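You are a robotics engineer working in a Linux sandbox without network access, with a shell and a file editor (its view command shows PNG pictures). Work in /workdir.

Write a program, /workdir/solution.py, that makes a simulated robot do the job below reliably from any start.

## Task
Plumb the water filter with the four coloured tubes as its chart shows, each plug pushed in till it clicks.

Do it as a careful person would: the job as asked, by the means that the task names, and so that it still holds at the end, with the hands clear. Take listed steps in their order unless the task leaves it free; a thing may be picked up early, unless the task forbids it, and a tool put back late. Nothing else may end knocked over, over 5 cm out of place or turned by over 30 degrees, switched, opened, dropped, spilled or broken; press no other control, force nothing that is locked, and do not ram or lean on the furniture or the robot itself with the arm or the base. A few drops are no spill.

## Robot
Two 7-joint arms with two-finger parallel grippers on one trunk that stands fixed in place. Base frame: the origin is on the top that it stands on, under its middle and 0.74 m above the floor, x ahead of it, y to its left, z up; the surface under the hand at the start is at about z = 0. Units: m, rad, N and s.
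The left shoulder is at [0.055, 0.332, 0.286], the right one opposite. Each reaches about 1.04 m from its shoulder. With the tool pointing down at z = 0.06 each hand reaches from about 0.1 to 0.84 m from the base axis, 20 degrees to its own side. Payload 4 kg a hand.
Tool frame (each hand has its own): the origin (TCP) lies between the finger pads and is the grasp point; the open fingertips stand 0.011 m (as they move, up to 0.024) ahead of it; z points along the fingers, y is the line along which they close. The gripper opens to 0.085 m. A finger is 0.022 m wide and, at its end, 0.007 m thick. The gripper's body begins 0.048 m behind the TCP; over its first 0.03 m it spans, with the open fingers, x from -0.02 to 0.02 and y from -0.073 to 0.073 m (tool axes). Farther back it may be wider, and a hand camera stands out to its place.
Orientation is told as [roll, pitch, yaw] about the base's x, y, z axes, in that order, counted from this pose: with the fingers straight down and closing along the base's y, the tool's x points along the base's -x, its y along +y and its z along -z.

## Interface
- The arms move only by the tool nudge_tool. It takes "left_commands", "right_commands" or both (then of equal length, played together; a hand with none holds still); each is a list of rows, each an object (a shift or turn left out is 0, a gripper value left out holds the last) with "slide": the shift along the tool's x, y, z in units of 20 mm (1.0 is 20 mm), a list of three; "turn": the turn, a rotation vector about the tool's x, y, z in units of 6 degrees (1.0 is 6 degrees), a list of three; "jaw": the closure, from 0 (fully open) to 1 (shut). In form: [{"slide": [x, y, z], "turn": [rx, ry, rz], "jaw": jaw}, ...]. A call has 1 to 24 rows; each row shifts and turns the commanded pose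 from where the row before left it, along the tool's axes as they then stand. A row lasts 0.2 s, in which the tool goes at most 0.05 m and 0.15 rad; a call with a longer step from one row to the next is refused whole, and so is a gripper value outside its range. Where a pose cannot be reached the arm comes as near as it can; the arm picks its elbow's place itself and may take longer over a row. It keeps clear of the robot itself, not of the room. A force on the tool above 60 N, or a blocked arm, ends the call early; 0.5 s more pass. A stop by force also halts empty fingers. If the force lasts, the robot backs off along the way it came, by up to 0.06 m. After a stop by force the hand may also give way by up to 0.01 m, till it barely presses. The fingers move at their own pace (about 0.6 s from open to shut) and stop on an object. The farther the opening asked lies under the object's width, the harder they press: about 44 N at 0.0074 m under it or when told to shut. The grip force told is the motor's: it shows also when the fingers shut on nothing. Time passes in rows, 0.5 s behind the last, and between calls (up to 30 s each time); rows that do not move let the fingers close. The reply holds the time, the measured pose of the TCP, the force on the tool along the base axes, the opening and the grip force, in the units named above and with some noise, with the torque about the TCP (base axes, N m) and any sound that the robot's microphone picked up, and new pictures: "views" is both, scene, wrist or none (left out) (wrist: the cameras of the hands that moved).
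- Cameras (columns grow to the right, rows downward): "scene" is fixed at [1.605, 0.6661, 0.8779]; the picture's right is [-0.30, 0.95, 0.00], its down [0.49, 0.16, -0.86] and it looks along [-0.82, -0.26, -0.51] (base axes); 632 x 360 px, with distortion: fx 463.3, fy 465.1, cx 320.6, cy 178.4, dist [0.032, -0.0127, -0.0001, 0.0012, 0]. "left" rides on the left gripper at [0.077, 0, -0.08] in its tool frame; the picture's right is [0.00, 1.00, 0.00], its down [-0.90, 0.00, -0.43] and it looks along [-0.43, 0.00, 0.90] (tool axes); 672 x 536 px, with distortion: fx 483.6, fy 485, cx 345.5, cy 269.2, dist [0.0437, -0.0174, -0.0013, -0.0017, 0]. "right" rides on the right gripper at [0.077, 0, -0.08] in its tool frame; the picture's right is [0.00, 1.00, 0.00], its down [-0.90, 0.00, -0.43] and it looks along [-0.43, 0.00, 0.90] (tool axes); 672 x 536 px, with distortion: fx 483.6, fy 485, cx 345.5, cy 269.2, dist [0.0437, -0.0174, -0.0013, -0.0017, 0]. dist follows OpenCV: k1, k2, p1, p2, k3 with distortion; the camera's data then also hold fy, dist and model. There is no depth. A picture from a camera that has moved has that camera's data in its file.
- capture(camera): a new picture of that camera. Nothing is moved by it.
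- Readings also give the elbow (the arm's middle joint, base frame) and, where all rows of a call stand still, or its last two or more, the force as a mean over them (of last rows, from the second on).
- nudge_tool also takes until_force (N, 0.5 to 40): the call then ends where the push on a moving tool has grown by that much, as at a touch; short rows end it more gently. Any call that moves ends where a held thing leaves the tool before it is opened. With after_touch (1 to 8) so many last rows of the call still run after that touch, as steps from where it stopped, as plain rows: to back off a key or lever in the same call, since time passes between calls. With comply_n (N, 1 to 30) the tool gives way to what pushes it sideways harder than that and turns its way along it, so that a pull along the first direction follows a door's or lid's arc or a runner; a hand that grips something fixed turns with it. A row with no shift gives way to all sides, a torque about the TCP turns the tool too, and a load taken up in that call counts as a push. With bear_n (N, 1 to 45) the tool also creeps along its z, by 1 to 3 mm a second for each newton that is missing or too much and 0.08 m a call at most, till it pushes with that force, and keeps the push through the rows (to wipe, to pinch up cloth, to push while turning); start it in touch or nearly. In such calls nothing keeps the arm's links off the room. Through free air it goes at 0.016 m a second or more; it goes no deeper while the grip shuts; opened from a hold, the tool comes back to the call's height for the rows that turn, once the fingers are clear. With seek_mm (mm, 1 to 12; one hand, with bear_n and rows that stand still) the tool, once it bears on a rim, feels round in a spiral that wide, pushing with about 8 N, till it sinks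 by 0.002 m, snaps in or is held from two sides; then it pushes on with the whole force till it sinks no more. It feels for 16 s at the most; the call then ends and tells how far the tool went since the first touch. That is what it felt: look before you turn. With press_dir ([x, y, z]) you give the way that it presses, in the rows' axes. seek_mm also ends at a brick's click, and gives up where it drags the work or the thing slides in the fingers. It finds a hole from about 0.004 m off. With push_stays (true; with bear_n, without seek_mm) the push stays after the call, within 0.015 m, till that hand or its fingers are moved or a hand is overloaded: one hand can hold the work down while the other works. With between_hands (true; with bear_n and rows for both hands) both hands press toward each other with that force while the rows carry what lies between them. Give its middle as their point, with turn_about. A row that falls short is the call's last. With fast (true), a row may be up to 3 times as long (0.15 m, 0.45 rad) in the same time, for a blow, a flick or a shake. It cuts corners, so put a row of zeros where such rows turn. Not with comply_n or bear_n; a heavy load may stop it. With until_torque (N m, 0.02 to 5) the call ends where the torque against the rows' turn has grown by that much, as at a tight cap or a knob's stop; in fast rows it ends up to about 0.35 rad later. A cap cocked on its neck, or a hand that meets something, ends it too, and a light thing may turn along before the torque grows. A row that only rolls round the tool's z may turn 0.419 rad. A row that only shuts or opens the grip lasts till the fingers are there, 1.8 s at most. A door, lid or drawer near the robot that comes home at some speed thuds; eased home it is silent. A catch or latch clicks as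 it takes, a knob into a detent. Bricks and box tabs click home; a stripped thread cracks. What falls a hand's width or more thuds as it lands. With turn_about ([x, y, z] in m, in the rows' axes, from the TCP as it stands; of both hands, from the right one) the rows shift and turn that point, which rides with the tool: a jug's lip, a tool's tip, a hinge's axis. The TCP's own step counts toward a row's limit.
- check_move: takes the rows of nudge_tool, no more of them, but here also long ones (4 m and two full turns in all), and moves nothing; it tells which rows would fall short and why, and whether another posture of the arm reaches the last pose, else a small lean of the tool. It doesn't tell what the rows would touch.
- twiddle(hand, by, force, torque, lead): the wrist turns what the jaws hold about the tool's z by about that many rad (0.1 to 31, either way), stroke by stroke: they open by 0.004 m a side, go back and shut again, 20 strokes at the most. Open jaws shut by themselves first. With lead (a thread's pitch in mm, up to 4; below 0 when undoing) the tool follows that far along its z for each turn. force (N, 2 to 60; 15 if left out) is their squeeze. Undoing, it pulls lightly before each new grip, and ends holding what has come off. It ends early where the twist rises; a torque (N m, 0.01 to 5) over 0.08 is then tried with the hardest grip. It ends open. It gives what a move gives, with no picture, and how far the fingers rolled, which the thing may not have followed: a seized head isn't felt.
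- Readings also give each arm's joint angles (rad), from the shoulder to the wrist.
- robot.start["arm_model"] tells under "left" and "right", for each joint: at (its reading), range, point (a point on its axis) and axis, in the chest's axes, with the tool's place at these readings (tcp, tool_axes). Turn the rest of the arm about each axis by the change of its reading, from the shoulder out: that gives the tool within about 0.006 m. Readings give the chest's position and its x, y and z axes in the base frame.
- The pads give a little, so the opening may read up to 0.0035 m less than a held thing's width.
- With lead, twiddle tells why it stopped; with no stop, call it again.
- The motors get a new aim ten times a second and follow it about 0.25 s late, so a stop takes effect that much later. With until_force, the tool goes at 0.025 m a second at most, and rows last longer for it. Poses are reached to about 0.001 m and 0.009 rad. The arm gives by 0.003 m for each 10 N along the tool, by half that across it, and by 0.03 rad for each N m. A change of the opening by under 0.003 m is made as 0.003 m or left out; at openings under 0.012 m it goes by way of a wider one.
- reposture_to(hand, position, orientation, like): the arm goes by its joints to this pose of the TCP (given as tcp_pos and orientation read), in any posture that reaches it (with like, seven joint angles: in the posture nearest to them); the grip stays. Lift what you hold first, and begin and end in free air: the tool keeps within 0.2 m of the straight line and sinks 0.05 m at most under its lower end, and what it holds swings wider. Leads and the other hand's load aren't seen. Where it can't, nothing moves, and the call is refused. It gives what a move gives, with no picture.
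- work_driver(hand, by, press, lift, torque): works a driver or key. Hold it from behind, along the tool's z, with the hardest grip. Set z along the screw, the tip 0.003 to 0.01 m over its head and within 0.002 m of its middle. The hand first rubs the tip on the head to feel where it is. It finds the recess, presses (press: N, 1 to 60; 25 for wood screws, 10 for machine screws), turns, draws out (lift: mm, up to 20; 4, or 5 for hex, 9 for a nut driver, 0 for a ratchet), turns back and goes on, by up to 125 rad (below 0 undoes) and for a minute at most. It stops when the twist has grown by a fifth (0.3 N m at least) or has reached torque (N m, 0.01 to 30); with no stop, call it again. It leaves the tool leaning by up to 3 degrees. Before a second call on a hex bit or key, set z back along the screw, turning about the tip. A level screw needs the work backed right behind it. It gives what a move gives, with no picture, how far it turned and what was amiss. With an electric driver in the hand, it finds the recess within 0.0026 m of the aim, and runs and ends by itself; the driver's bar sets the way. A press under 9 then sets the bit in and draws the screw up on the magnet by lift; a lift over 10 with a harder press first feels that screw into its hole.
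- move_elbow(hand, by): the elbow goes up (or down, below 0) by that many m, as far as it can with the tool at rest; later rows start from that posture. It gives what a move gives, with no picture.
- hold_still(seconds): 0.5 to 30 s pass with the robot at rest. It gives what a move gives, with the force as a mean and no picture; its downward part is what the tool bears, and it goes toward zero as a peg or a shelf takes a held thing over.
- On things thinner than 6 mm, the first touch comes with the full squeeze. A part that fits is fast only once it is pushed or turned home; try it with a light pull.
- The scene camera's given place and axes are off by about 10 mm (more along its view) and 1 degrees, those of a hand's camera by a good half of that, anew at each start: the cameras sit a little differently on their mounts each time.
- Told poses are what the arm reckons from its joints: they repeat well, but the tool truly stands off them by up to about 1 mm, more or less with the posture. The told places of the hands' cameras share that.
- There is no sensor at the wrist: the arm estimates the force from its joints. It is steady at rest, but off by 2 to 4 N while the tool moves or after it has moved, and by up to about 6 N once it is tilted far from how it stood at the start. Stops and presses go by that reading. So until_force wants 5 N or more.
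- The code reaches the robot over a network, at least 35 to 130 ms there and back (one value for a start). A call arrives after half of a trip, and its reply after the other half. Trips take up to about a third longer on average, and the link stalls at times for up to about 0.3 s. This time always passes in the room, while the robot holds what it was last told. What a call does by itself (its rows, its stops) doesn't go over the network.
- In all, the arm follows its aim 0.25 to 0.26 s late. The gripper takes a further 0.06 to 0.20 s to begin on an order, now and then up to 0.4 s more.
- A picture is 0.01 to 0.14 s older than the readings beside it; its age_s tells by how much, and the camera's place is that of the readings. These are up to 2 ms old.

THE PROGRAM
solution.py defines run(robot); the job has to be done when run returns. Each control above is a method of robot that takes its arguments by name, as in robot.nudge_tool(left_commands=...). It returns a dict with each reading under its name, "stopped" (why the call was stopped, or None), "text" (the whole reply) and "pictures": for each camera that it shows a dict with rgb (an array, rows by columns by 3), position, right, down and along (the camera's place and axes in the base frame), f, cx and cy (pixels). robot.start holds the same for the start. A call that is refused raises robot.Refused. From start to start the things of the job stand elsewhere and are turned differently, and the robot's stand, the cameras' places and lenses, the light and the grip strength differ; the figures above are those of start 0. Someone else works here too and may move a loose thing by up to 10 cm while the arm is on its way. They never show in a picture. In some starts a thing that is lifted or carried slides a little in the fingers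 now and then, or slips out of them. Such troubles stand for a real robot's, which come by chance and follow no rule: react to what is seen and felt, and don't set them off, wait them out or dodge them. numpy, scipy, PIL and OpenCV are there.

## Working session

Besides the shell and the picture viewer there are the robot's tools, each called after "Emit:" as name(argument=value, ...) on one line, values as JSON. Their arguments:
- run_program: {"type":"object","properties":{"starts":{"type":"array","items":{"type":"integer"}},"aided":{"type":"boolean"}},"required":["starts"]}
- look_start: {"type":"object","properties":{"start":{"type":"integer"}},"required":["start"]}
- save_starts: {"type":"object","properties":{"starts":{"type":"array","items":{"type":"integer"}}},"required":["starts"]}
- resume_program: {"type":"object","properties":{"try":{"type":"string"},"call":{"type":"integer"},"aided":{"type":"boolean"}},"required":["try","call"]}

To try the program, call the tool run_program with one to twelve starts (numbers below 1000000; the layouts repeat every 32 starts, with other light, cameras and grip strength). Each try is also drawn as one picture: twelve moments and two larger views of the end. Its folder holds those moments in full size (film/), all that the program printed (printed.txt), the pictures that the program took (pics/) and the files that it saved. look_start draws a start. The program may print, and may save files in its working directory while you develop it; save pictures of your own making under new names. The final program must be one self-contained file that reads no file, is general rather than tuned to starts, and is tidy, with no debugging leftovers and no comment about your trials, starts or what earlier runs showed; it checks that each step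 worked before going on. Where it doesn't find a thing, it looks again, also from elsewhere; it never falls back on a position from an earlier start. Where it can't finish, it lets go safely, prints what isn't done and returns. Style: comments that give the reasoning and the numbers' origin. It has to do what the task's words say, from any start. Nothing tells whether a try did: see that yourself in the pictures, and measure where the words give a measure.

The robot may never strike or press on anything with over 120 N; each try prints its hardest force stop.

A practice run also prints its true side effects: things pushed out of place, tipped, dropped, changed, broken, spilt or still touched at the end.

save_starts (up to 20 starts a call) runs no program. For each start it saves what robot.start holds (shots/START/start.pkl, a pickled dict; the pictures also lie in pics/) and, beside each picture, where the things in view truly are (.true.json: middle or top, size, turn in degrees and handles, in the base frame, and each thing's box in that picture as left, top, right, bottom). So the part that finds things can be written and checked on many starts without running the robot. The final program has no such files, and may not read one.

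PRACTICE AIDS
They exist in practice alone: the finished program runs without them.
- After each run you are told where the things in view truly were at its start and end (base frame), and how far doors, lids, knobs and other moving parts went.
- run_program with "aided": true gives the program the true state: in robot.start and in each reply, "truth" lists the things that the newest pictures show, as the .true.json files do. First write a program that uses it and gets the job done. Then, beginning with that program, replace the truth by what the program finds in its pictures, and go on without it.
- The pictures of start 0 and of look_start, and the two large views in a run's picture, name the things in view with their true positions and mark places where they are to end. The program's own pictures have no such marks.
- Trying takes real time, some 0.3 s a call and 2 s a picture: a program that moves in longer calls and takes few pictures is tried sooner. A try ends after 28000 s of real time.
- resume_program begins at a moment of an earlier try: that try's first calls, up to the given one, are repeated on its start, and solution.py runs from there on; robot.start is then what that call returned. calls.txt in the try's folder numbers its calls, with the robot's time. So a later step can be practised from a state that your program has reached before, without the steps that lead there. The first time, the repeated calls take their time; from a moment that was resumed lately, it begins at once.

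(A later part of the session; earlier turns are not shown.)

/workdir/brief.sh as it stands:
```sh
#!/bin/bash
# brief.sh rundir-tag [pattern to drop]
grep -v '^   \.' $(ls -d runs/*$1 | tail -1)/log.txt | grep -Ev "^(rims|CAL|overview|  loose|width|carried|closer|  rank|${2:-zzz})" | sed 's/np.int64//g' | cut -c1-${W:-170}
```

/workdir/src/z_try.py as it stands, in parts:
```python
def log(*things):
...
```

View /workdir/v/a.png

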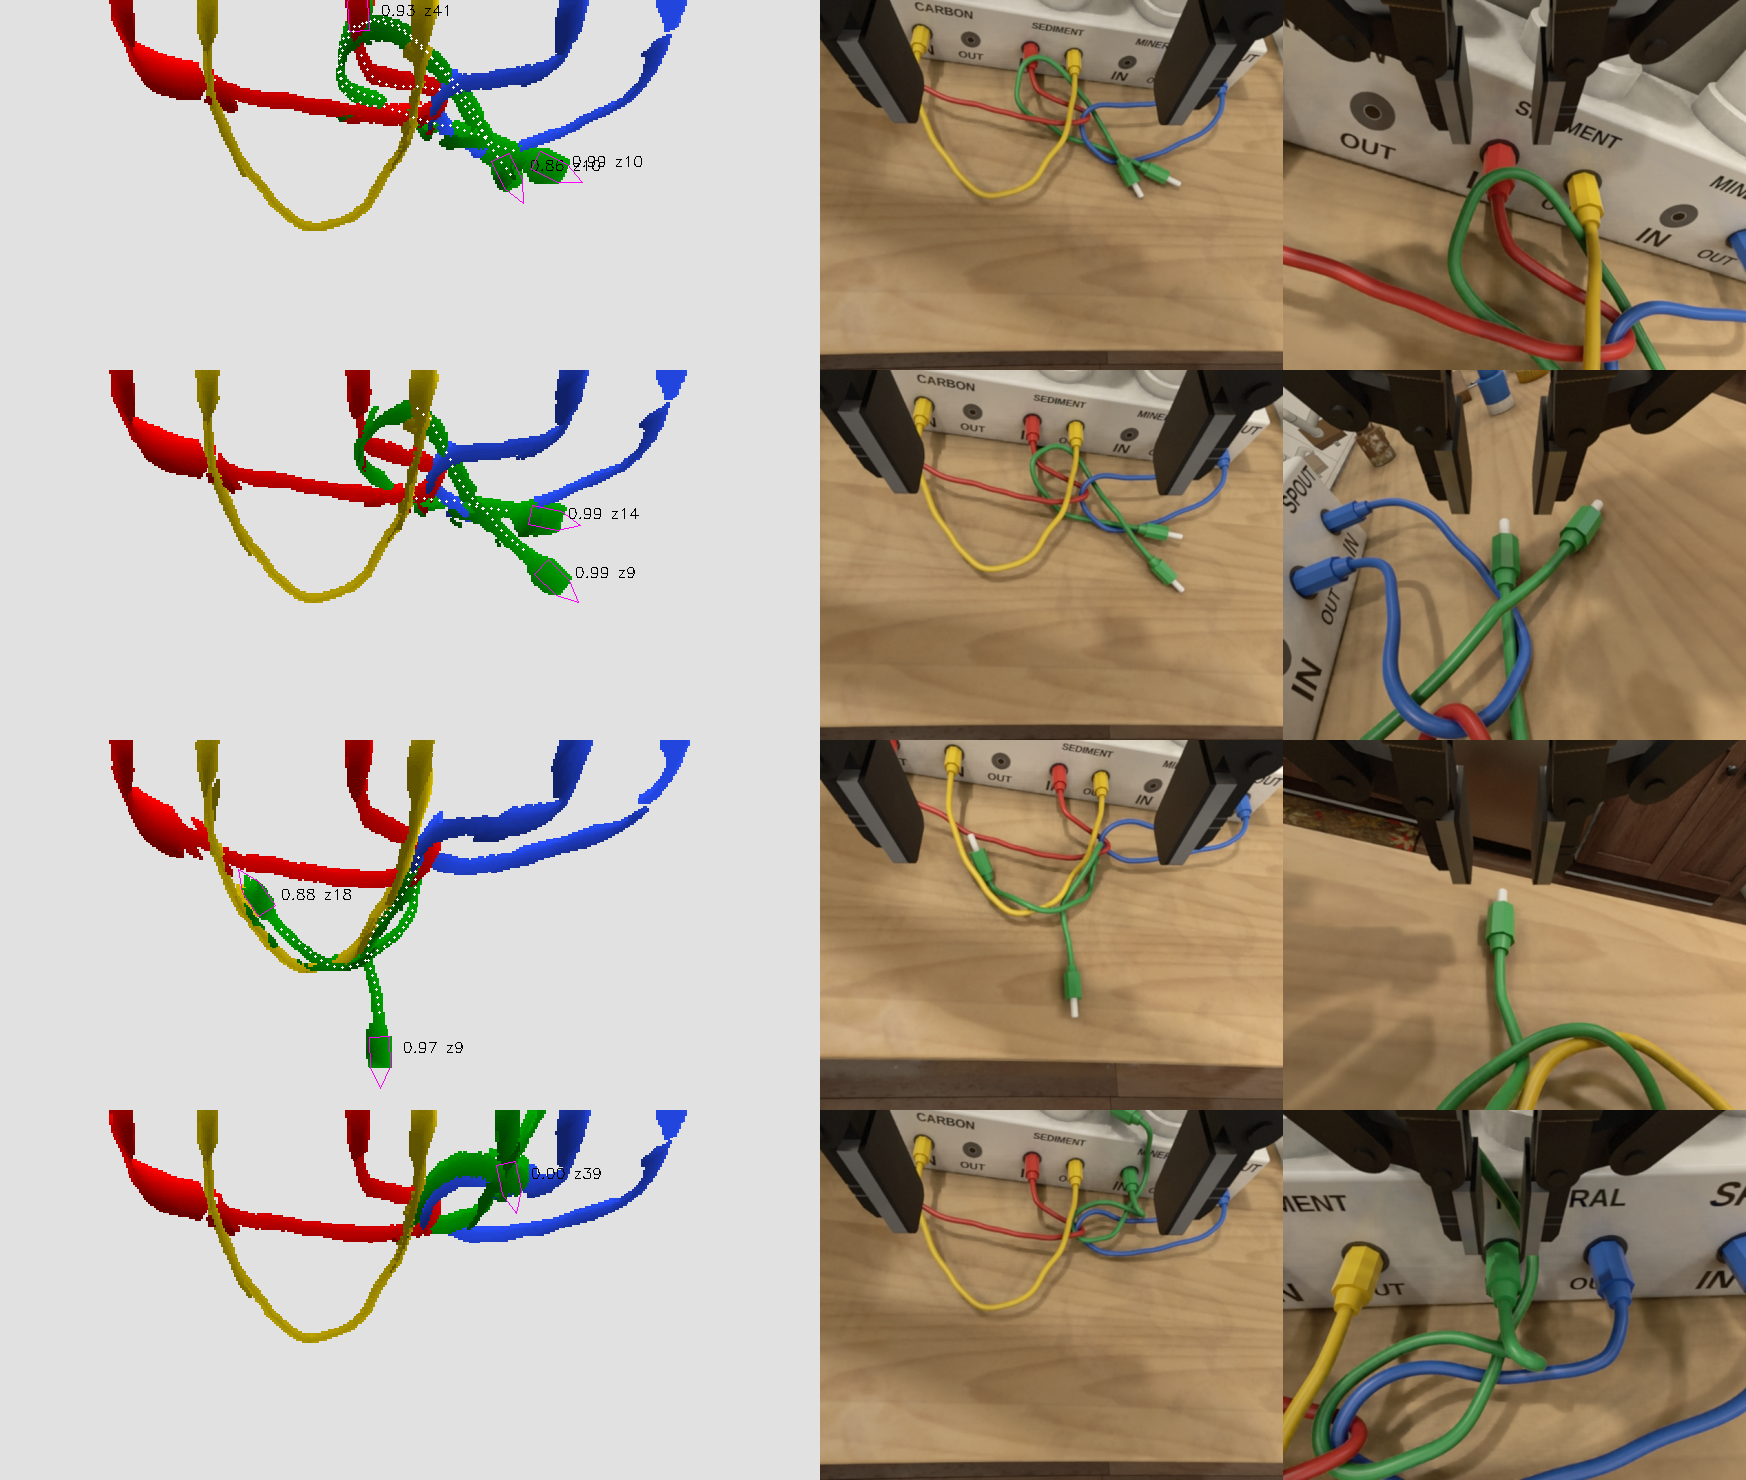

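```bash
cd /workdir && for s in 75 77 90; do echo "== $s"; ./brief.sh 022_start$s 'before|touch|push|down short|SEEK' | sed 's/np.float64//g; s/filled {.*//' | cut -c1-130 | grep -v '^grip' ; done; grep -B2 -h 'thud' runs/022_*/log.txt | cut -c1-200; grep -l thud runs/022_*/log.txt; python rounds.py 021_start65 49 143 348 478
```

```text
== 75
=== t 49.5 filled set() home 
next <b 127.1 51.2 9.4 yaw -0.9 pitch -2.4 m0.99> 7
=== t 105.4 
next <b 113.4 1.5 9.3 yaw 52.2 pitch -1.4 m0.99> 6
=== t 159.5 
next <y 71.3 -149.1 7.1 yaw -3.4 pitch 2.1 m0.99> 4
=== t 211.8 
next <y 93.9 -151.9 7.8 yaw 46.8 pitch -2.9 m0.98> 1
=== t 258.2 
next <r 86.0 92.4 8.5 yaw 68.6 pitch -4.5 m0.95> 0
FREE gap -1000.0
handle <r 122.6 169.3 16.8 yaw 57.7 pitch -10.5 m0.00> 0.006 (0, 12, False) sink 6.2 gap 3.5
free place [20.0, -60.0, 0.0] 45 cost 0.218 False to [151.53, 41.35, 8.4]
=== t 297.1 
next <r 133.1 48.2 8.5 yaw 64.0 pitch 1.0 m0.86> 0
FREE gap -1000.0
handle <r 149.1 82.7 3.9 yaw 66.0 pitch 0.1 m0.00> 0.006 (0, 0, False) sink 2.8 gap 3.9
free place [40.0, 0.0, 0.0] 0 cost 0.118 True to [157.45, 48.38, 8.53]
=== t 329.0 
next <r 191.7 46.7 6.2 yaw 91.5 pitch -4.1 m0.98> 0
FREE gap -1000.0
handle <r 191.7 46.7 6.2 yaw 91.5 pitch -4.1 m0.98> 0.016 (0, 0, False) sink 4.0 gap 3.9
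free place [-30.0, -20.0, 0.0] 0 cost 0.116 True to [174.13, 34.98, 6.18]
=== t 361.8 
next <r 153.5 38.6 9.0 yaw 79.4 pitch -2.0 m0.99> 0
FREE gap -1000.0
handle <r 153.5 38.6 9.0 yaw 79.4 pitch -2.0 m0.99> 0.016 ((-33.0), (6.0), False) sink -0.4 gap 3.1
free place [30.0, 10.0, 0.0] 15 cost 0.133 True to [169.32, 43.81, 8.98]
=== t 398.2 
next <g 51.7 155.0 1.7 yaw -12.0 pitch 0.0 m0.95> 2
FREE gap -1000.0
handle <g 218.5 127.6 3.0 yaw 12.1 pitch -2.5 m0.00> 0.006 (0, 0, False) sink 1.5 gap 3.2
free place [-10.0, -40.0, 0.0] 30 cost 0.068 True to [60.97, 105.68, 1.71]
=== t 431.0 
next <g 45.4 80.2 7.2 yaw -5.6 pitch -2.3 m1.00> 2
=== t 479.6 
next <g 25.3 123.6 8.2 yaw -32.5 pitch 0.9 m1.00> 5
=== t 523.3 
next <r 186.4 37.6 8.1 yaw 125.3 pitch -0.4 m0.89> 0
FREE gap -4.8
handle <r 164.9 69.2 3.0 yaw 123.1 pitch 4.1 m0.00> 0.006 (0, 0, True) sink 1.2 gap 4.0
free place [50.0, -80.0, 0.0] -30 cost 0.271 True to [213.2, -34.21, 8.01]
=== t 576.6 
next <r 187.1 48.7 8.7 yaw 122.3 pitch -0.8 m0.99> 0
=== t 637.7 
next <r 52.2 117.8 8.1 yaw -48.1 pitch -4.0 m0.95> 3
FREE gap -5.2
handle <r 115.5 34.6 29.6 yaw -74.0 pitch -1.3 m0.00> 0.006 (0, 0, False) sink 6.0 gap 3.7
free place [30.0, -20.0, 0.0] 45 cost 0.154 False to [53.51, 54.99, 11.02]
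=== t 671.6 
TROUBLE no loose plug shows
=== t 681.6 
next <r 92.0 80.9 23.9 yaw -34.6 pitch -37.4 m0.00> 3
TROUBLE no room for the fingers on the tube
=== t 698.2 
next <r 97.1 74.9 31.2 yaw -48.8 pitch -25.7 m0.00> 3
handle <r 126.0 36.0 36.4 yaw -63.6 pitch 1.9 m0.00> 0.006 (0, 0, False) sink 6.0 gap 3.7
free place [-40.0, -90.0, 0.0] 45 cost 0.190 False to [45.57, -32.3, 31.39]
=== t 731.2 
next <r 81.0 -61.9 28.3 yaw -61.5 pitch -1.8 m0.95> 3
=== t 773.4 
== 77
=== t 58.7 filled set() home 
next <b 56.7 -70.1 7.2 yaw -19.7 pitch -1.0 m1.00> 7
=== t 120.5 
next <b 64.5 -38.7 8.5 yaw 42.1 pitch -2.6 m1.00> 6
=== t 174.8 
next <r 77.6 106.2 7.3 yaw -24.7 pitch -2.3 m0.89> 0
FREE gap -5.8
handle <r 111.9 90.5 3.5 yaw -23.9 pitch 3.3 m0.00> 0.006 (18, 0, False) sink -1.6 gap 4.0
free place [0.0, -40.0, 0.0] 0 cost 0.040 True to [77.24, 81.43, 8.01]
TROUBLE the fingers landed on something
=== t 204.8 
next <r 81.0 105.5 6.3 yaw -28.9 pitch -1.3 m0.88> 0
FREE gap -6.0
handle <r 115.2 87.6 3.6 yaw -26.5 pitch 3.2 m0.00> 0.006 (18, 0, False) sink -1.5 gap 4.0
free place [-10.0, -40.0, 0.0] 0 cost 0.041 True to [75.25, 80.1, 8.0]
TROUBLE the fingers landed on something
=== t 234.5 
next <r 82.2 104.8 7.6 yaw -31.4 pitch -2.0 m0.86> 0
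FREE gap -5.9
handle <r 115.1 86.5 3.9 yaw -27.8 pitch 2.9 m0.00> 0.006 (0, 0, False) sink 2.4 gap 2.0
free place [-30.0, -30.0, 0.0] 0 cost 0.042 True to [62.6, 85.6, 8.01]
=== t 269.5 
next <r 48.2 71.8 7.1 yaw -22.0 pitch -1.7 m0.99> 0
=== t 324.5 
next <r 140.8 39.2 9.7 yaw -72.7 pitch -0.7 m0.99> 3
FREE gap -0.7
handle <r 140.1 40.1 8.0 yaw -73.4 pitch 0.0 m0.98> 0.016 (0, 0, False) sink 4.0 gap 2.0
free place [40.0, 0.0, 0.0] 45 cost 0.073 True to [165.14, 40.12, 8.01]
TROUBLE the arm does not reach its pose
=== t 361.8 
next <r 140.2 37.6 9.5 yaw -75.1 pitch -1.1 m0.97> 3
FREE gap -1.1
handle <r 139.7 38.1 8.0 yaw -75.7 pitch 0.0 m0.97> 0.016 (0, -12, False) sink 3.1 gap 2.6
free place [-50.0, 40.0, 0.0] 45 cost 0.098 True to [101.44, 68.75, 8.0]
=== t 403.1 
next <r 84.7 31.7 8.0 yaw -59.0 pitch -1.9 m0.99> 3
=== t 446.8 
next <y 106.5 -29.7 11.1 yaw -50.5 pitch -4.6 m0.95> 1
FREE gap -5.2
handle <y 194.3 -123.1 7.9 yaw -26.6 pitch 2.3 m0.00> 0.006 (0, 0, False) sink 6.0 gap 3.4
free place [10.0, 40.0, 0.0] -15 cost 0.061 True to [116.97, -2.52, 9.81]
=== t 480.1 
next <y 94.9 -74.5 9.6 yaw 30.0 pitch -3.5 m0.86> 1
FREE gap -5.7
handle <y 193.0 -89.7 7.3 yaw -12.0 pitch 3.3 m0.00> 0.006 (0, 0, False) sink 5.7 gap 4.1
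free place [0.0, 0.0, 0.0] 45 cost 0.031 True to [103.88, -123.0, 8.02]
=== t 513.1 
next <g 56.9 158.1 5.1 yaw -14.3 pitch -0.8 m0.98> 2
FREE gap -10.8
handle <g 188.2 127.3 3.0 yaw 0.4 pitch -0.2 m0.00> 0.006 (0, 0, False) sink 2.0 gap 3.3
free place [0.0, 0.0, 0.0] 45 cost 0.071 False to [77.48, 101.43, 8.0]
=== t 551.8 
next <g 73.3 59.1 8.1 yaw 30.8 pitch -2.6 m1.00> 2
=== t 601.1 
next <g 79.7 82.7 7.9 yaw -43.9 pitch -1.5 m1.00> 5
=== t 643.5 
next <y 85.4 -133.3 11.3 yaw 21.2 pitch -2.2 m0.90> 4
FREE gap -1.7
handle <y 187.8 -93.2 5.1 yaw 23.4 pitch 4.6 m0.00> 0.006 (0, 0, False) sink 3.3 gap 4.2
free place [0.0, 20.0, 0.0] -15 cost 0.116 True to [85.11, -116.91, 10.71]
=== t 673.9 
next <y 104.2 -125.1 8.6 yaw 58.4 pitch -0.2 m0.99> 1
=== t 715.6 
next <y 50.1 -109.7 47.0 yaw -53.9 pitch 1.6 m0.97> 4
=== t 762.3 
== 90
=== t 69.0 filled set() home 
next <b 60.5 -25.9 2.6 yaw 1.1 pitch -1.2 m1.00> 7
=== t 125.7 
next <b 107.9 5.8 13.7 yaw 56.2 pitch 0.5 m0.96> 6
=== t 179.4 
next <y 107.6 -151.9 7.4 yaw 10.8 pitch -1.0 m0.99> 4
=== t 258.6 
next <y 126.3 -165.1 9.2 yaw 60.3 pitch 3.5 m0.99> 1
=== t 323.4 
next <r 120.2 56.5 9.8 yaw 11.2 pitch -0.9 m0.98> 0
=== t 401.7 
next <r 114.8 -28.5 3.1 yaw -57.4 pitch 1.7 m0.99> 3
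=== t 449.1 
next <g 49.6 206.0 6.1 yaw 17.5 pitch -2.0 m1.00> 2
FREE gap -8.6
handle <g 171.3 245.2 3.0 yaw 32.4 pitch -0.2 m0.00> 0.006 (0, 0, False) sink 2.0 gap 3.4
free place [-20.0, -70.0, 0.0] 45 cost 0.148 False to [80.92, 101.95, 8.0]
=== t 494.7 
next <g 4.5 262.1 10.4 yaw -12.8 pitch -0.8 m1.00> 2
FREE gap -1000.0
handle <g 87.5 240.3 3.0 yaw -17.1 pitch 2.1 m0.00> 0.006 (0, 0, False) sink 1.6 gap -0.5
free place [40.0, -130.0, 0.0] 45 cost 0.207 False to [51.35, 89.77, 10.51]
=== t 545.0 
next <g 49.9 74.0 9.1 yaw 27.3 pitch -5.6 m1.00> 2
=== t 620.4 
next <g 79.3 -84.9 6.6 yaw -57.4 pitch 1.2 m0.89> 5
FREE gap -3.6
handle <g 97.7 -111.8 4.2 yaw -60.1 pitch 8.3 m0.00> 0.006 (0, 0, False) sink 1.7 gap 1.5
free place [-20.0, 40.0, 0.0] 15 cost 0.200 False to [63.91, -61.56, 10.62]
=== t 681.6 
next <g 63.5 -140.6 3.8 yaw 0.1 pitch -1.2 m0.99> 5
FREE gap -10.7
handle <g 144.4 -139.9 3.0 yaw -5.8 pitch 1.4 m0.00> 0.006 (0, 0, False) sink 1.7 gap -0.3
free place [-20.0, -20.0, 0.0] 30 cost 0.221 True to [56.69, -176.56, 7.99]
=== t 736.3 
next <g 56.8 -144.3 3.5 yaw 0.1 pitch 0.0 m0.99> 5
FREE gap -10.8
handle <g 137.9 -144.1 3.0 yaw -5.7 pitch 0.8 m0.00> 0.006 (0, 0, False) sink 1.8 gap 2.3
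free place [30.0, 160.0, 0.0] -45 cost 0.237 False to [108.96, 52.31, 7.99]
TROUBLE stopped in row 12 (right hand): the force on the tool changed by as much as was asked; the commanded pose now lies on the 
=== t 800.3 
next <g 67.3 -122.5 24.4 yaw 17.1 pitch -1.0 m1.00> 5
FREE gap -3.6
handle <g 97.3 -113.1 20.3 yaw 16.8 pitch 2.1 m0.00> 0.006 (0, -12, False) sink 6.1 gap -3.7
free place [20.0, 30.0, 0.0] 0 cost 0.232 True to [78.31, -105.1, 23.54]
=== t 861.0 
next <g 78.3 -123.6 18.8 yaw 18.0 pitch -5.8 m0.99> 5
FREE gap -6.8
handle <g 201.9 -32.0 16.8 yaw 106.8 pitch -14.7 m0.00> 0.006 (0, 12, True) sink 6.3 gap 2.3
free place [0.0, 40.0, 0.0] -15 cost 0.141 True to [75.76, -109.56, 18.73]
=== t 912.4 
next <g 180.2 -123.6 5.2 yaw 87.3 pitch -3.9 m0.95> 5
=== t 971.0 
   . 592 t885 rows1until_force p [193.8, 86.3, 30.0] off [0.4, -0.1, 0.3] [0.2, 0.3, -0.1] F [-2.1, -0.8, 1.0] w 0.0161 q [0.24, 1.38, 1.17, 0.64, -0.93, 1.57, -0.47] room 0.033 
   . 593 t886 rows1 p [194.0, 86.9, 29.6] off [0.5, 0.4, -0.1] [-0.1, -0.1, -0.0] F [-1.3, -0.9, 0.2] w 0.0341 q [0.23, 1.38, 1.17, 0.64, -0.93, 1.57, -0.46] room 0.032 
   . 594 t888 rows5 p [207.3, 85.3, 93.2] off [0.2, 0.3, -0.3] [-0.1, -0.1, 0.0] F [0.8, -2.3, -0.2] w 0.0335 q [0.19, 1.31, 1.15, 0.48, -0.9, 1.7, -0.54] room 0.023 heard: thud 
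--
   . 819 t1229 rows3 p [105.2, -36.1, 96.7] off [-1.9, -1.7, -2.1] [-0.4, 0.4, 0.1] F [-0.4, 4.0, -0.4] w 0.0341 q [0.6, 0.98, 0.85, 1.4, -0.24, 1.15, 1.59] room 0.093 
   . 820 t1231 rows1 p [105.0, -35.9, 96.5] off [-2.1, -1.5, -2.3] [-0.3, 0.5, 0.3] F [-1.1, 1.8, -0.6] w 0.0853 q [0.6, 0.98, 0.86, 1.4, -0.24, 1.15, 1.59] room 0.093 
   . 821 t1233 rows9 p [142.7, -242.6, 240.1] off [-2.3, -2.6, 0.1] [-0.6, -0.1, -0.5] F [-0.4, -1.1, -1.1] w 0.0853 q [1.05, 0.28, 1.03, 1.92, -0.48, 0.98, 1.0] room 0.088 heard: thud 
runs/022_start87/log.txt
49 [30, 32, 34, 36, 38] [41] 32202
143 [93, 95, 97, 99, 101] [104, 111] 31874
348 [223, 225, 227, 229, 231] [234] 35275
478 [312, 314, 316, 318, 320] [323, 331] 33784
```

View /workdir/v/a.png

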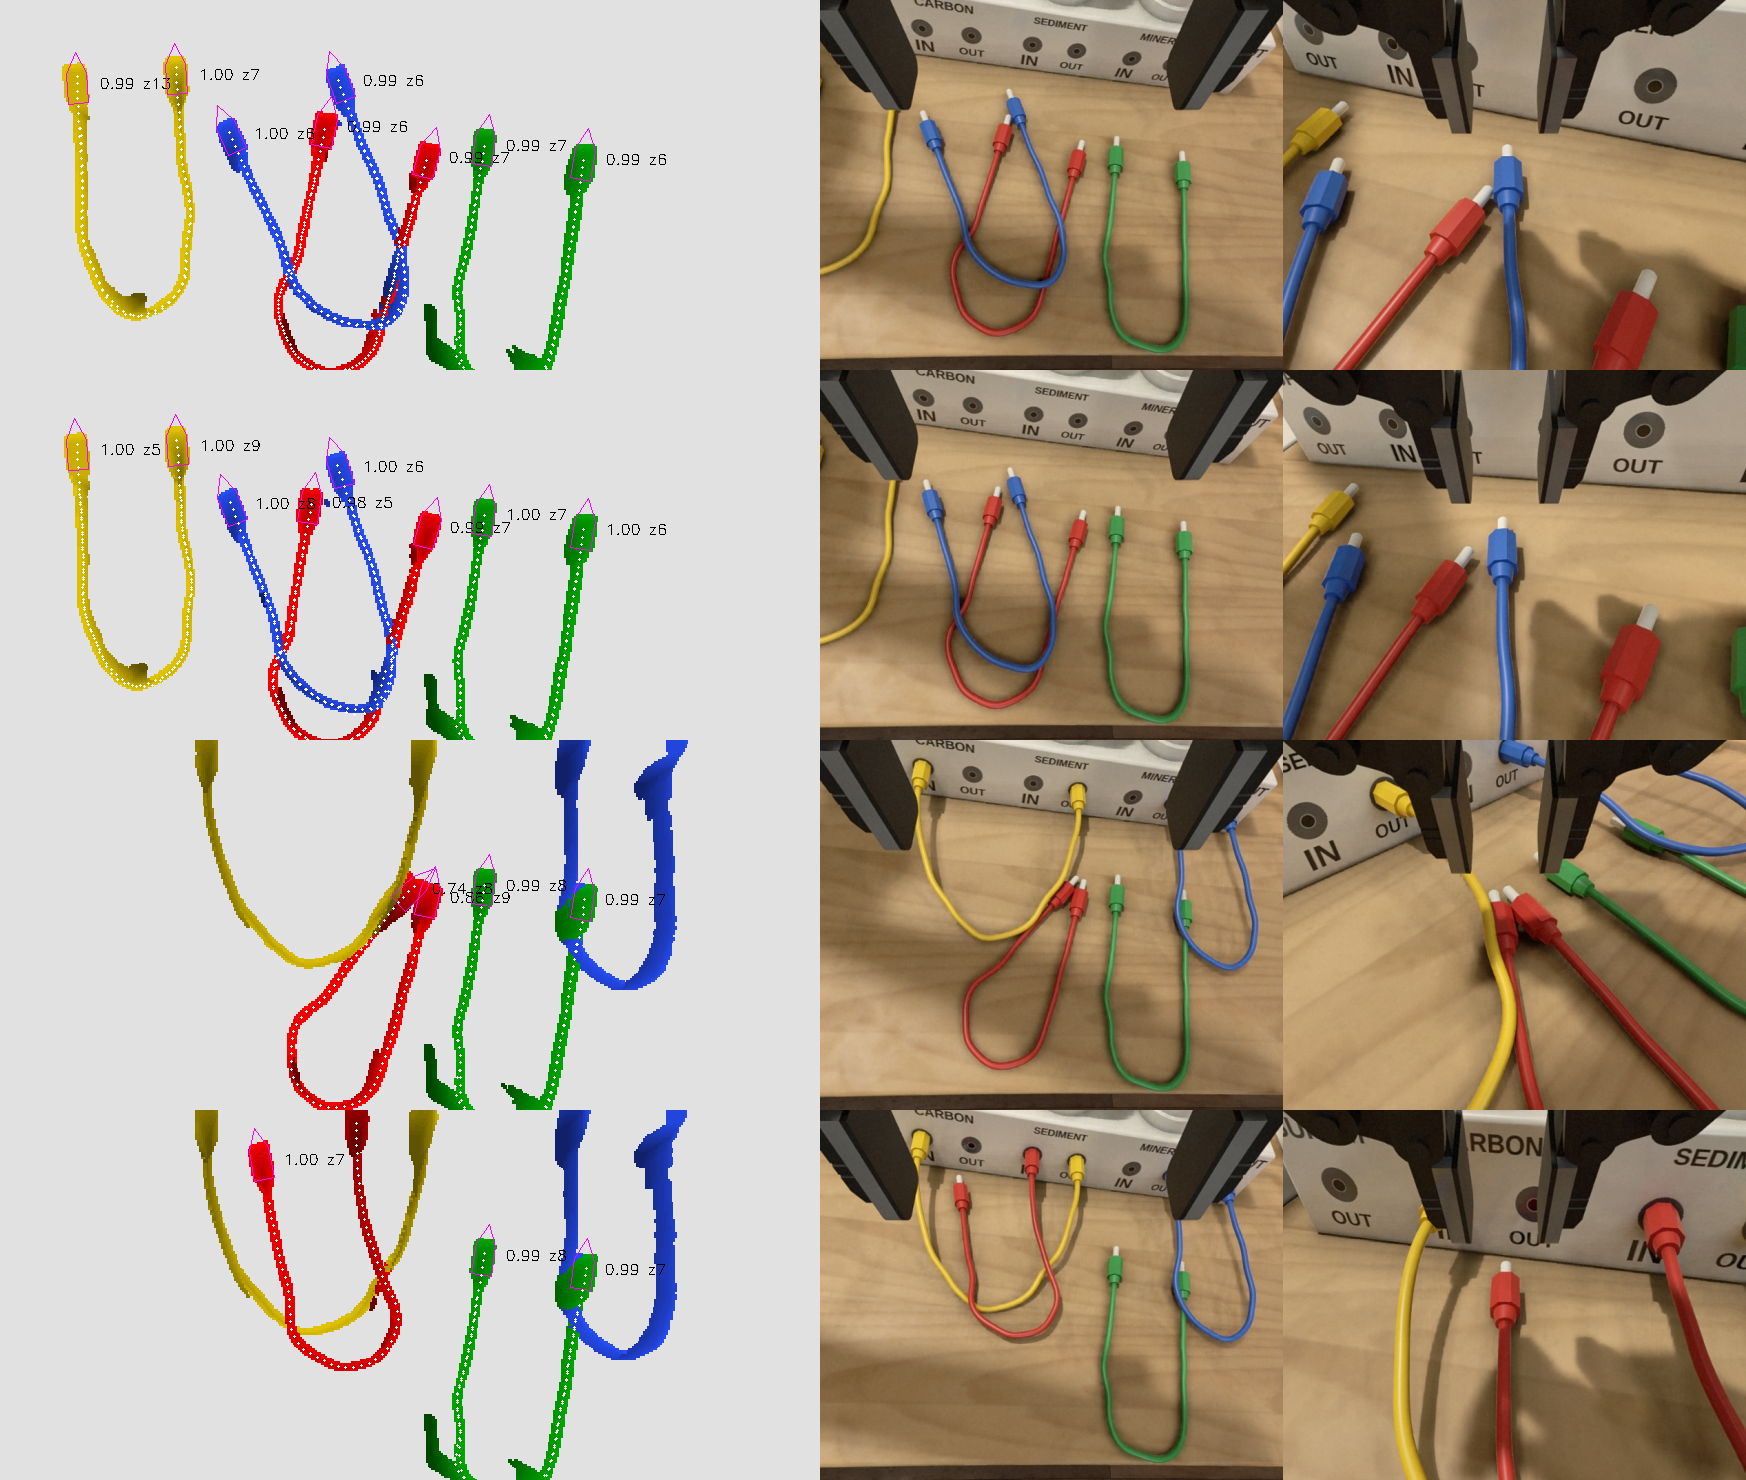

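```bash
cd /workdir && cat > t_free.py <<'E'
import re,glob,sys,numpy as np,pickle
def pl(s):
    return [(m[0],np.array([float(x) for x in m[1:4]]),float(m[4]),float(m[6])) for m in re.findall(r'<(\w) (\S+) (\S+) (\S+) yaw (\S+) pitch (\S+) m([^>]+)>',s)]
out=[]
for d in sorted(sum([glob.glob('runs/%s_start*'%t) for t in sys.argv[1:]],[])):
    R=open(d+'/log.txt').read().replace('np.float64','').split('=== t ')[1:]
    cnt={c:0 for c in 'rygb'}
    for i,r in enumerate(R[:-1]):
        m=re.search(r'free place (\[.*?\]) (\S+) cost (\S+) (\w+) to (\[.*?\])',r)
        if not m or 'TROUBLE' in r: continue
        L=r.split('\n'); nx=[l for l in L if l.startswith('next')][0]; p=pl(nx)[0]; h=pl([l for l in L if l.startswith('handle')][0])[0]
        cl=[l for l in L if l.startswith('closer')]
        if cl: p=pl(cl[0])[0]
        fl=set(map(int,re.findall(r'\d',re.search(r'filled (set\(\)|\{.*?\})',L[0].replace('np.int64',''))[1]))); plugged=[s for s in fl if 'rygryg bb'.replace(' ','')[s]==p[0]]
        to=np.array(eval(m[5])); after=[pl(l)[1] for l in R[i+1].split('\n') if l.startswith('  loose') and pl(l)[0][0]==p[0] and pl(l)[0][3]+pl(l)[1][3]>1.6]
        gap=re.search(r'FREE gap (\S+)',r)
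        if not after: print(d[5:],L[0][:5],p[0],'lost'); continue
        a=min(after,key=lambda a:np.linalg.norm(a[1][:2]-to[:2])+abs(a[2]-p[2])*.3)
        n2=[l for l in R[i+1].split('\n') if l.startswith('next')]
        res='P1' if '\ngrip' in R[i+1] else 'again' if n2 and pl(n2[0])[0][0]==p[0] else 'other'
        out.append((d,p,h,np.array(eval(m[1])),float(m[2]),plugged,a,m[4]=='True'))
        print(d[5:].replace('_start','.'),L[0][:4].strip('. '),p[0],plugged or ' - ','(%4.0f %4.0f %4.0f°)'%(*p[1][:2],p[2]),'gap%4.0f'%max(-99,float(gap[1]) if gap else 0),'lev%3.0f'%np.linalg.norm(h[1][:2]-p[1][:2]),'sh(%4.0f %4.0f %3.0f°)'%(*eval(m[1])[:2],float(m[2])),m[4][0],'c%.2f'%float(m[3]),'pred(%4.0f %4.0f)'%tuple(to[:2]-p[1][:2]),'got(%4.0f %4.0f %4.0f°)'%(*(a[1][:2]-p[1][:2]),a[2]-p[2]),res)
pickle.dump(out,open('free.pkl','wb'))
E
python t_free.py 019 020 021 022
```

```text
019.10 389 y  -  ( 165 -148  -22°) gap  -2 lev 37 sh(  20  -10  45°) T c0.07 pred(  25  -36) got(  18  -30   37°) P1
019.10 479 y [4] ( 162 -176   68°) gap  -8 lev 86 sh( -10   20 -45°) T c0.07 pred( -51   69) got(  11   16   20°) again
019.10 511 y [4] ( 173 -164   90°) gap  -4 lev 89 sh(   0    0 -45°) T c0.07 pred( -55   38) got( -25   17  -18°) again
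019.10 544 y [4] ( 146 -149   75°) gap  -3 lev 82 sh(   0    0 -30°) T c0.09 pred( -31   26) got(  -6    8   -3°) P1
019.17 101 g [2] ( 170  154  -82°) gap  -6 lev 74 sh( -80   10  30°) F c0.15 pred(-115   -6) got(-122  -30   38°) P1
019.17 389 r  -  ( 128  152  -68°) gap  -8 lev 55 sh(  60  -60  15°) T c0.10 pred(  52  -71) got(   4  -73   42°) again
019.17 429 r  -  ( 128   80  -22°) gap -10 lev 72 sh(  40  -10 -15°) T c0.05 pred(  53    3) got(  21  -12    4°) again
019.17 462 r  -  ( 142   70  -15°) gap -10 lev 50 sh(  30  -10 -30°) T c0.05 pred(  48    7) got(  14   -7    1°) again
019.17 500 r  -  ( 152   62  -15°) gap  -7 lev 36 sh(  30   10 -15°) T c0.05 pred(  37   17) got(   7    3    8°) again
019.17 532 r  -  ( 156   65   -8°) gap  -3 lev 36 sh(  20   10 -15°) T c0.03 pred(  26   18) got(   4    6    1°) P1
019.17 622 r [0] ( 182  -28  -75°) gap  -8 lev 68 sh(  40  -70  60°) T c0.12 pred(  -3 -119) got( -15  -72   24°) P1
019.28 244 b  -  ( 135  -67   45°) gap  -7 lev 69 sh(  20   20 -60°) T c0.07 pred(  24   90) got(  26   83  -66°) P1
020.15 318 g [2] ( 188  187  -90°) gap -11 lev137 sh( -30  -30  60°) T c0.10 pred( -97  -97) got(-138 -120   57°) P1
020.15 397 y  -  ( 133  150  -30°) gap  -5 lev 57 sh(  20  -30  45°) F c0.11 pred(  12  -56) got(  13  -72   41°) P1
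020.15 489 y [4] ( 137  -64   38°) gap -11 lev 97 sh(   0   20 -45°) T c0.05 pred( -15   65) got(   6    7   13°) again
020.15 534 y [4] ( 139  -61   52°) gap -10 lev 97 sh( -10   40 -30°) T c0.06 pred( -21   62) got( -42  -26  -15°) again
020.15 572 y [4] (  94  -89   38°) gap -11 lev141 sh( -10  -90   0°) T c0.12 pred( -23  -46) got( -20  -61    2°) P1
020.16 294 r [0] (  64   91  -52°) gap -11 lev135 sh(   0  -10  45°) F c0.11 pred( -20  -70) got( -26  -35   11°) again
020.16 446 b  -  (  24   36   -0°) gap  -3 lev119 sh(  10   10 -60°) F c0.10 pred(  82   62) got( 102   89  -74°) P1
020.18 346 y  -  ( 134 -162  -15°) gap -11 lev 47 sh( -50   30   0°) F c0.10 pred( -35   21) got( -47   31    3°) P1
020.18 506 b  -  ( 102  147   12°) gap   0 lev  0 sh( -50    0   0°) T c0.05 pred( -35   -0) got( -46   -6    9°) P1
020.18 579 b [7] (  60  -34   38°) gap  -9 lev 43 sh(  10   10 -60°) T c0.14 pred(   6   35) got(   2   25   -2°) P1
020.2 298 y [4] ( 184 -158   90°) gap  -8 lev 70 sh(  80  -70 -60°) F c0.21 pred(  12  -16) got(  44   74  -18°) P1
020.25 382 r  -  (  77   41    8°) gap  -0 lev  9 sh(   0    0 -60°) T c0.11 pred(   9    3) got(   7    5  -49°) P1
020.25 494 r [0] ( 108   -4  -60°) gap  -2 lev 50 sh( -30  -40  45°) F c0.18 pred( -37  -60) got( -26  -24   25°) P1
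020.28 245 b  -  ( 136  -67   45°) gap  -8 lev 66 sh(  20   50 -60°) T c0.10 pred(  20  100) got(  22  111  -67°) P1
020.28 396 g  -  (  68  255   36°) gap -99 lev 98 sh( 100 -130  30°) F c0.23 pred( 121 -142) got( 127 -158   19°) again
020.28 447 g  -  ( 195   97   55°) gap -99 lev  0 sh(   0  -30 -15°) T c0.04 pred(   0  -15) got(  -4  -22   -8°) again
020.28 477 g  -  ( 191   74   48°) gap -99 lev  0 sh( -30   20   0°) T c0.04 pred( -18   12) got( -27   28  -12°) again
020.28 508 g  -  ( 164  102   36°) gap -99 lev  0 sh(  20  -30   0°) T c0.04 pred(  12  -18) got(  20  -27   10°) again
020.28 537 g  -  ( 184   75   45°) gap -99 lev  0 sh(  20  -30   0°) T c0.04 pred(  12  -18) got(   3   -4    2°) again
020.28 567 g  -  ( 187   71   47°) gap -99 lev  0 sh(  20  -30   0°) T c0.04 pred(  12  -18) got(   5   -7    4°) again
020.28 598 g  -  ( 192   64   51°) gap -99 lev  0 sh( -30   20   0°) T c0.04 pred( -18   12) got( -26   31  -16°) again
020.28 627 g  -  ( 165   95   35°) gap -99 lev  0 sh(  20  -30   0°) T c0.04 pred(  12  -18) got(  20  -27   11°) again
020.28 656 g  -  ( 185   68   46°) gap -99 lev  0 sh(  20  -30   0°) T c0.04 pred(  12  -18) got(   3   -4    3°) again
020.28 686 g  -  ( 188   64   49°) gap -99 lev  0 sh(  20  -30   0°) T c0.04 pred(  12  -18) got(  -1    2   -1°) again
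020.28 714 g  -  ( 187   66   48°) gap -99 lev  0 sh(  20  -30   0°) T c0.04 pred(  12  -18) got(   0    0   -0°) again
020.28 744 g  -  ( 187   66   48°) gap -99 lev  0 sh(  20  -30   0°) T c0.04 pred(  12  -18) got(   1   -2    1°) again
020.28 773 g  -  ( 188   64   49°) gap -99 lev  0 sh( -30   20   0°) T c0.04 pred( -18   12) got( -24   36  -17°) again
020.28 802 g  -  ( 164  101   32°) gap -99 lev  0 sh(  20  -30   0°) T c0.04 pred(  12  -18) got(  18  -26   13°) again
020.28 832 g  -  ( 183   75   44°) gap -99 lev  0 sh(  20  -30   0°) T c0.04 pred(  12  -17) got(   4   -9    4°) again
020.28 861 g  -  ( 187   66   48°) gap -99 lev  0 sh(  20  -30   0°) T c0.04 pred(  12  -18) got(   0   -1    0°) again
020.28 890 g  -  ( 187   65   48°) gap -99 lev  0 sh(  20  -30   0°) T c0.04 pred(  12  -18) got(  -0   -0    0°) again
020.28 919 g  -  ( 187   65   48°) gap -99 lev  0 sh(  20  -30   0°) T c0.04 pred(  12  -17) got(  -0    1   -1°) again
020.28 948 g  -  ( 186   66   47°) gap -99 lev  0 sh(  20  -30   0°) T c0.04 pred(  12  -18) got(  -1    2   -1°) again
020.28 976 g  -  ( 185   69   46°) gap -99 lev  0 sh(  20  -30   0°) T c0.04 pred(  12  -17) got(   2   -3    1°) again
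020.28 1005 g  -  ( 186   66   48°) gap -99 lev  0 sh(  20  -30   0°) T c0.04 pred(  12  -17) got(  -2    4   -2°) again
020.28 1034 g  -  ( 184   69   46°) gap -99 lev  0 sh(  20  -30   0°) T c0.04 pred(  12  -18) got(   0   -0    0°) again
020.28 1063 g  -  ( 185   69   46°) gap -99 lev  0 sh(  20  -30   0°) T c0.04 pred(  12  -18) got(   2   -4    2°) again
020.28 1091 g  -  ( 187   65   48°) gap -99 lev  0 sh(  20  -30   0°) T c0.04 pred(  12  -17) got(  -2    4   -2°) again
020.28 1121 g  -  ( 185   69   46°) gap -99 lev  0 sh(  20  -30   0°) T c0.04 pred(  12  -17) got(   1   -2    1°) again
020.28 1149 g  -  ( 186   67   47°) gap -99 lev  0 sh(  20  -30   0°) T c0.04 pred(  12  -18) got(   1   -2    1°) again
020.28 1177 g  -  ( 187   66   48°) gap -99 lev  0 sh(  20  -30   0°) T c0.04 pred(  12  -17) got(  -5    8   -4°) again
020.28 1206 g  -  ( 181   74   44°) gap -99 lev  0 sh(  20  -30   0°) T c0.04 pred(  12  -17) got(   2   -2    1°) again
020.30 264 g  -  (  77  192   34°) gap -99 lev  0 sh(   0 -110   0°) F c0.15 pred(   0  -95) got(  -1 -107    3°) other
020.30 301 y  -  ( 131 -191  -15°) gap  -4 lev 36 sh(  50  -30   0°) T c0.06 pred(  41  -22) got(  53  -26   -5°) P1
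020.30 393 y [4] ( 139 -192   52°) gap -11 lev114 sh(   0    0 -45°) F c0.07 pred( -25   48) got( -20   32    4°) P1
020.30 522 g [2] ( 120  154  -68°) gap  -3 lev 55 sh(   0  -30  60°) F c0.11 pred( -21  -59) got(  -4  -47    8°) P1
020.7 410 r [0] (  84   10  -38°) gap  -6 lev 64 sh( -10    0  45°) T c0.04 pred( -16  -31) got(  -6   -2   -8°) again
020.7 449 r [0] (  76   11  -45°) gap  -6 lev 41 sh(   0  -30  30°) T c0.05 pred(  -4  -34) got(   4  -29    4°) P1
021.64 361 g  -  ( 125  164    6°) gap -99 lev122 sh( -40  -80  15°) F c0.14 pred( -29  -73) got( -20 -130   28°) P1
021.65 388 r  -  ( 122   14  -44°) gap   0 lev104 sh(   0  -10  45°) F c0.08 pred(  -9  -61) got( -20  -78   45°) P1
021.65 568 g [2] ( 142  149  -64°) gap -99 lev 50 sh( -20  -40  45°) F c0.12 pred( -37  -54) got( -25  -41    2°) P1
021.67 256 y  -  ( 159  -32    2°) gap  -5 lev 32 sh(  10   20 -15°) T c0.03 pred(   5   14) got(  10   29  -14°) P1
021.67 377 g  -  (  75  159   -5°) gap  -5 lev128 sh( -10  -40  30°) F c0.10 pred(   4  -62) got(   7 -113   35°) P1
021.68 349 g  -  (  58  175    1°) gap  -0 lev 38 sh(  30  -80   0°) F c0.12 pred(  25  -65) got(  36  -96   34°) P1
021.68 471 g [2] ( 116  153  -67°) gap  -1 lev 56 sh(   0  -50  45°) F c0.12 pred( -23  -66) got( -12  -57   16°) P1
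021.73 310 r  -  (  90   28    8°) gap  -6 lev 44 sh(   0   20 -30°) T c0.04 pred(   2   27) got(  -3   40  -25°) P1
021.73 437 g  -  ( 130  156   -0°) gap  -9 lev116 sh( -60  -60  15°) F c0.14 pred( -47  -58) got( -48 -110   28°) P1
021.76 508 g [2] ( 127  153  -69°) gap  -0 lev 50 sh(   0  -50  45°) F c0.12 pred( -21  -62) got(  -6  -56   10°) P1
021.92 114 b [7] ( 132   16   61°) gap -99 lev  0 sh(  20  -10 -45°) T c0.05 pred(   7   -3) got(  19   -7    7°) again
021.92 147 b [7] ( 151   10   68°) gap -99 lev  0 sh( -20  -20 -30°) T c0.05 pred(  -9   -9) got( -20  -14   -4°) P1
021.92 436 g  -  (  66  256   41°) gap -99 lev  0 sh( -10 -190   0°) F c0.24 pred(  -9 -175) got( -12 -188   -5°) P1
021.92 527 g [2] (  25  -79  -42°) gap  -6 lev127 sh(   0    0 -30°) T c0.20 pred(  21   12) got(   3   16   -6°) again
021.92 559 g [2] (  28  -63  -48°) gap  -3 lev133 sh(   0  -10 -30°) T c0.26 pred(  21    2) got(  -0    1   -2°) P1
022.75 258 r  -  (  86   92   69°) gap -99 lev 85 sh(  20  -60  45°) F c0.22 pred(  66  -51) got(  47  -44   -5°) again
022.75 297 r  -  ( 133   48   64°) gap -99 lev 38 sh(  40    0   0°) T c0.12 pred(  24    0) got(  59   -2   28°) again
022.75 329 r  -  ( 192   47   92°) gap -99 lev  0 sh( -30  -20   0°) T c0.12 pred( -18  -12) got( -38   -8  -12°) again
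022.75 361 r  -  ( 154   39   79°) gap -99 lev  0 sh(  30   10  15°) T c0.13 pred(  16    5) got(  30    9   13°) other
022.75 398 g  -  (  52  155  -12°) gap -99 lev169 sh( -10  -40  30°) T c0.07 pred(   9  -49) got(  -6  -75    6°) P1
022.75 523 r  -  ( 186   38  125°) gap  -5 lev 38 sh(  50  -80 -30°) T c0.27 pred(  27  -72) got(   1   11   -3°) P1
022_start75 637.7 r lost
022.75 698 r [0] (  97   75  -49°) gap   0 lev 48 sh( -40  -90  45°) F c0.19 pred( -52 -107) got( -16 -137  -13°) P1
022.77 234 r  -  (  82  104  -27°) gap  -6 lev 38 sh( -30  -30   0°) T c0.04 pred( -19  -19) got( -33  -33    5°) P1
022.77 361 r [0] ( 140   38  -76°) gap  -1 lev  0 sh( -50   40  45°) T c0.10 pred( -38   31) got( -55   -6   17°) P1
022.77 446 y  -  ( 106  -30  -50°) gap  -5 lev128 sh(  10   40 -15°) T c0.06 pred(  10   27) got( -26  -22   30°) again
022.77 480 y  -  (  94  -75   28°) gap  -6 lev100 sh(   0    0  45°) T c0.03 pred(  10  -48) got(  -9  -58   -7°) other
022.77 513 g  -  (  58  157  -14°) gap -11 lev134 sh(   0    0  45°) F c0.07 pred(  20  -56) got(  15  -98   44°) P1
022.77 643 y  -  (  85 -133   21°) gap  -2 lev110 sh(   0   20 -15°) T c0.12 pred(  -0   16) got(  -4   36   -8°) P1
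022.84 330 g  -  (  92  180    9°) gap -99 lev  0 sh( -10  -90   0°) F c0.13 pred(  -8  -75) got(   1  -78   27°) again
022.84 367 g  -  (  93  102   36°) gap -99 lev  0 sh( -50  -20   0°) T c0.05 pred( -36  -14) got( -52   -8   -8°) P1
022.84 444 g [2] ( 122  153  -67°) gap  -2 lev 50 sh(   0  -50  45°) F c0.12 pred( -20  -63) got(  -8  -58   10°) P1
022.85 231 y [1] ( 125  178  -84°) gap  -4 lev 50 sh( -50 -110  45°) F c0.21 pred( -74 -114) got( -94 -173   60°) P1
022.85 458 g  -  ( 141  182   29°) gap -11 lev 80 sh(  20  -10  45°) T c0.05 pred(  52  -34) got(  63  -46   42°) P1
022.86 119 b [7] ( 133    1   64°) gap  -3 lev  0 sh(  10  -40 -45°) T c0.09 pred(   6  -25) got(   4  -14    4°) P1
022.86 347 r  -  ( 120   27    7°) gap  -0 lev 32 sh( -40   20 -30°) T c0.07 pred( -27   26) got( -38   38  -29°) P1
022.87 327 y [4] (  82 -145   43°) gap  -1 lev 50 sh(  80   10 -45°) T c0.11 pred(  53   38) got(  25   15   -4°) P1
022.87 457 g  -  ( 145  102 -149°) gap -99 lev 73 sh(  60  -10  15°) F c0.27 pred(  30    6) got(  45   -2   -1°) again
022.87 501 g  -  ( 190   99 -150°) gap -99 lev  0 sh( -20    0  45°) T c0.18 pred(  -5   -0) got( -20    4    5°) again
022.87 533 g  -  ( 169  103 -144°) gap -99 lev  0 sh(   0   20  45°) T c0.17 pred(  -0    5) got(  -2   20    9°) P1
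022_start87 612.4 g lost
022.87 731 g  -  ( 185   96 -147°) gap   0 lev  0 sh(   0  -20  45°) T c0.18 pred(  -0   -5) got(   7  -12    0°) again
022.87 762 g  -  ( 193   84 -147°) gap -99 lev  0 sh( -20    0  45°) T c0.18 pred(  -5   -0) got( -23   23   13°) P1
022.87 868 g  -  ( 169  107 -134°) gap   0 lev  0 sh(  20  -20  45°) T c0.16 pred(   9   -9) got(  21  -12   -6°) again
022.87 899 g  -  ( 190   95 -138°) gap -99 lev  0 sh(   0   20  45°) T c0.16 pred(   0    5) got(  -6   12    5°) again
022.87 973 g  -  ( 184  107 -134°) gap -99 lev  0 sh( -10  -20  45°) T c0.16 pred(  -3   -7) got(   0   -6    2°) P1
022.87 1068 g  -  ( 183  102 -131°) gap   0 lev 49 sh(   0    0  30°) T c0.14 pred(  -8    4) got(  -3    6    3°) P1
022.87 1167 g  -  ( 180  107 -127°) gap   0 lev  0 sh( -20    0  45°) T c0.14 pred(  -5    0) got( -15   16   11°) P1
022.88 273 r  -  ( 129  136  -27°) gap -11 lev 44 sh(   0  -30  30°) T c0.05 pred(  -3  -36) got(  -3  -49   25°) P1
022.88 411 g  -  (  82  189   24°) gap -99 lev  0 sh( -30 -100   0°) F c0.15 pred( -26  -86) got( -30  -99    5°) P1
022.88 500 g [2] ( 121  153  -68°) gap  -2 lev 50 sh(   0  -50  45°) F c0.12 pred( -21  -62) got(  -9  -58   11°) P1
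022.90 449 g  -  (  50  205   18°) gap  -9 lev128 sh( -20  -70  45°) F c0.15 pred(  31 -103) got( -46   57  -31°) again
022.90 494 g  -  (   4  262  -13°) gap -99 lev 86 sh(  40 -130  45°) F c0.21 pred(  47 -172) got(  45 -188   40°) P1
022.90 620 g [2] (  81  -84  -57°) gap  -4 lev 32 sh( -20   40  15°) F c0.20 pred( -17   23) got( -18  -56   57°) again
022.90 681 g [2] (  64 -138    2°) gap -11 lev 80 sh( -20  -20  30°) T c0.22 pred(  -8  -39) got(  -8   -6   -2°) again
022.90 800 g [2] (  67 -122   16°) gap  -4 lev 32 sh(  20   30   0°) T c0.23 pred(  12   17) got(  12   -1    2°) again
022.90 861 g [2] (  78 -124   18°) gap  -7 lev154 sh(   0   40 -15°) T c0.14 pred(  -2   14) got( 102   -0   70°) P1
022.91 270 y  -  ( 140  -83   32°) gap  -7 lev 38 sh( -40  -40   0°) F c0.10 pred( -30  -29) got( -48  -27   -3°) P1
022.91 397 g  -  (  57  156   -3°) gap -11 lev158 sh( -10  -40  30°) F c0.10 pred(  10  -52) got(  24 -139   42°) again
022.91 436 g  -  (  81   18   40°) gap  -8 lev 38 sh(   0   60 -15°) T c0.07 pred(  -4   53) got(  -6   68  -18°) P1
022.93 308 r  -  (  94   28   -6°) gap  -6 lev 50 sh(   0   30 -15°) T c0.04 pred(   2   26) got(   3   44  -17°) P1
022.93 466 g  -  ( 101  166    8°) gap  -0 lev 38 sh(   0  -80   0°) F c0.12 pred(  -0  -64) got(   1  -48   15°) P1
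022.95 254 y  -  (  88  -63   16°) gap  -4 lev 68 sh( -20  -50   0°) F c0.09 pred( -15  -32) got( -20  -44    8°) P1
022.95 381 g  -  ( 169  166   36°) gap -99 lev 62 sh( -90 -110   0°) F c0.18 pred( -82  -96) got(-104  -67  -26°) P1
022.95 480 g [2] ( 106  140  -58°) gap  -7 lev 92 sh( -10  -10  45°) F c0.09 pred( -33  -49) got( -31  -40   12°) P1
```

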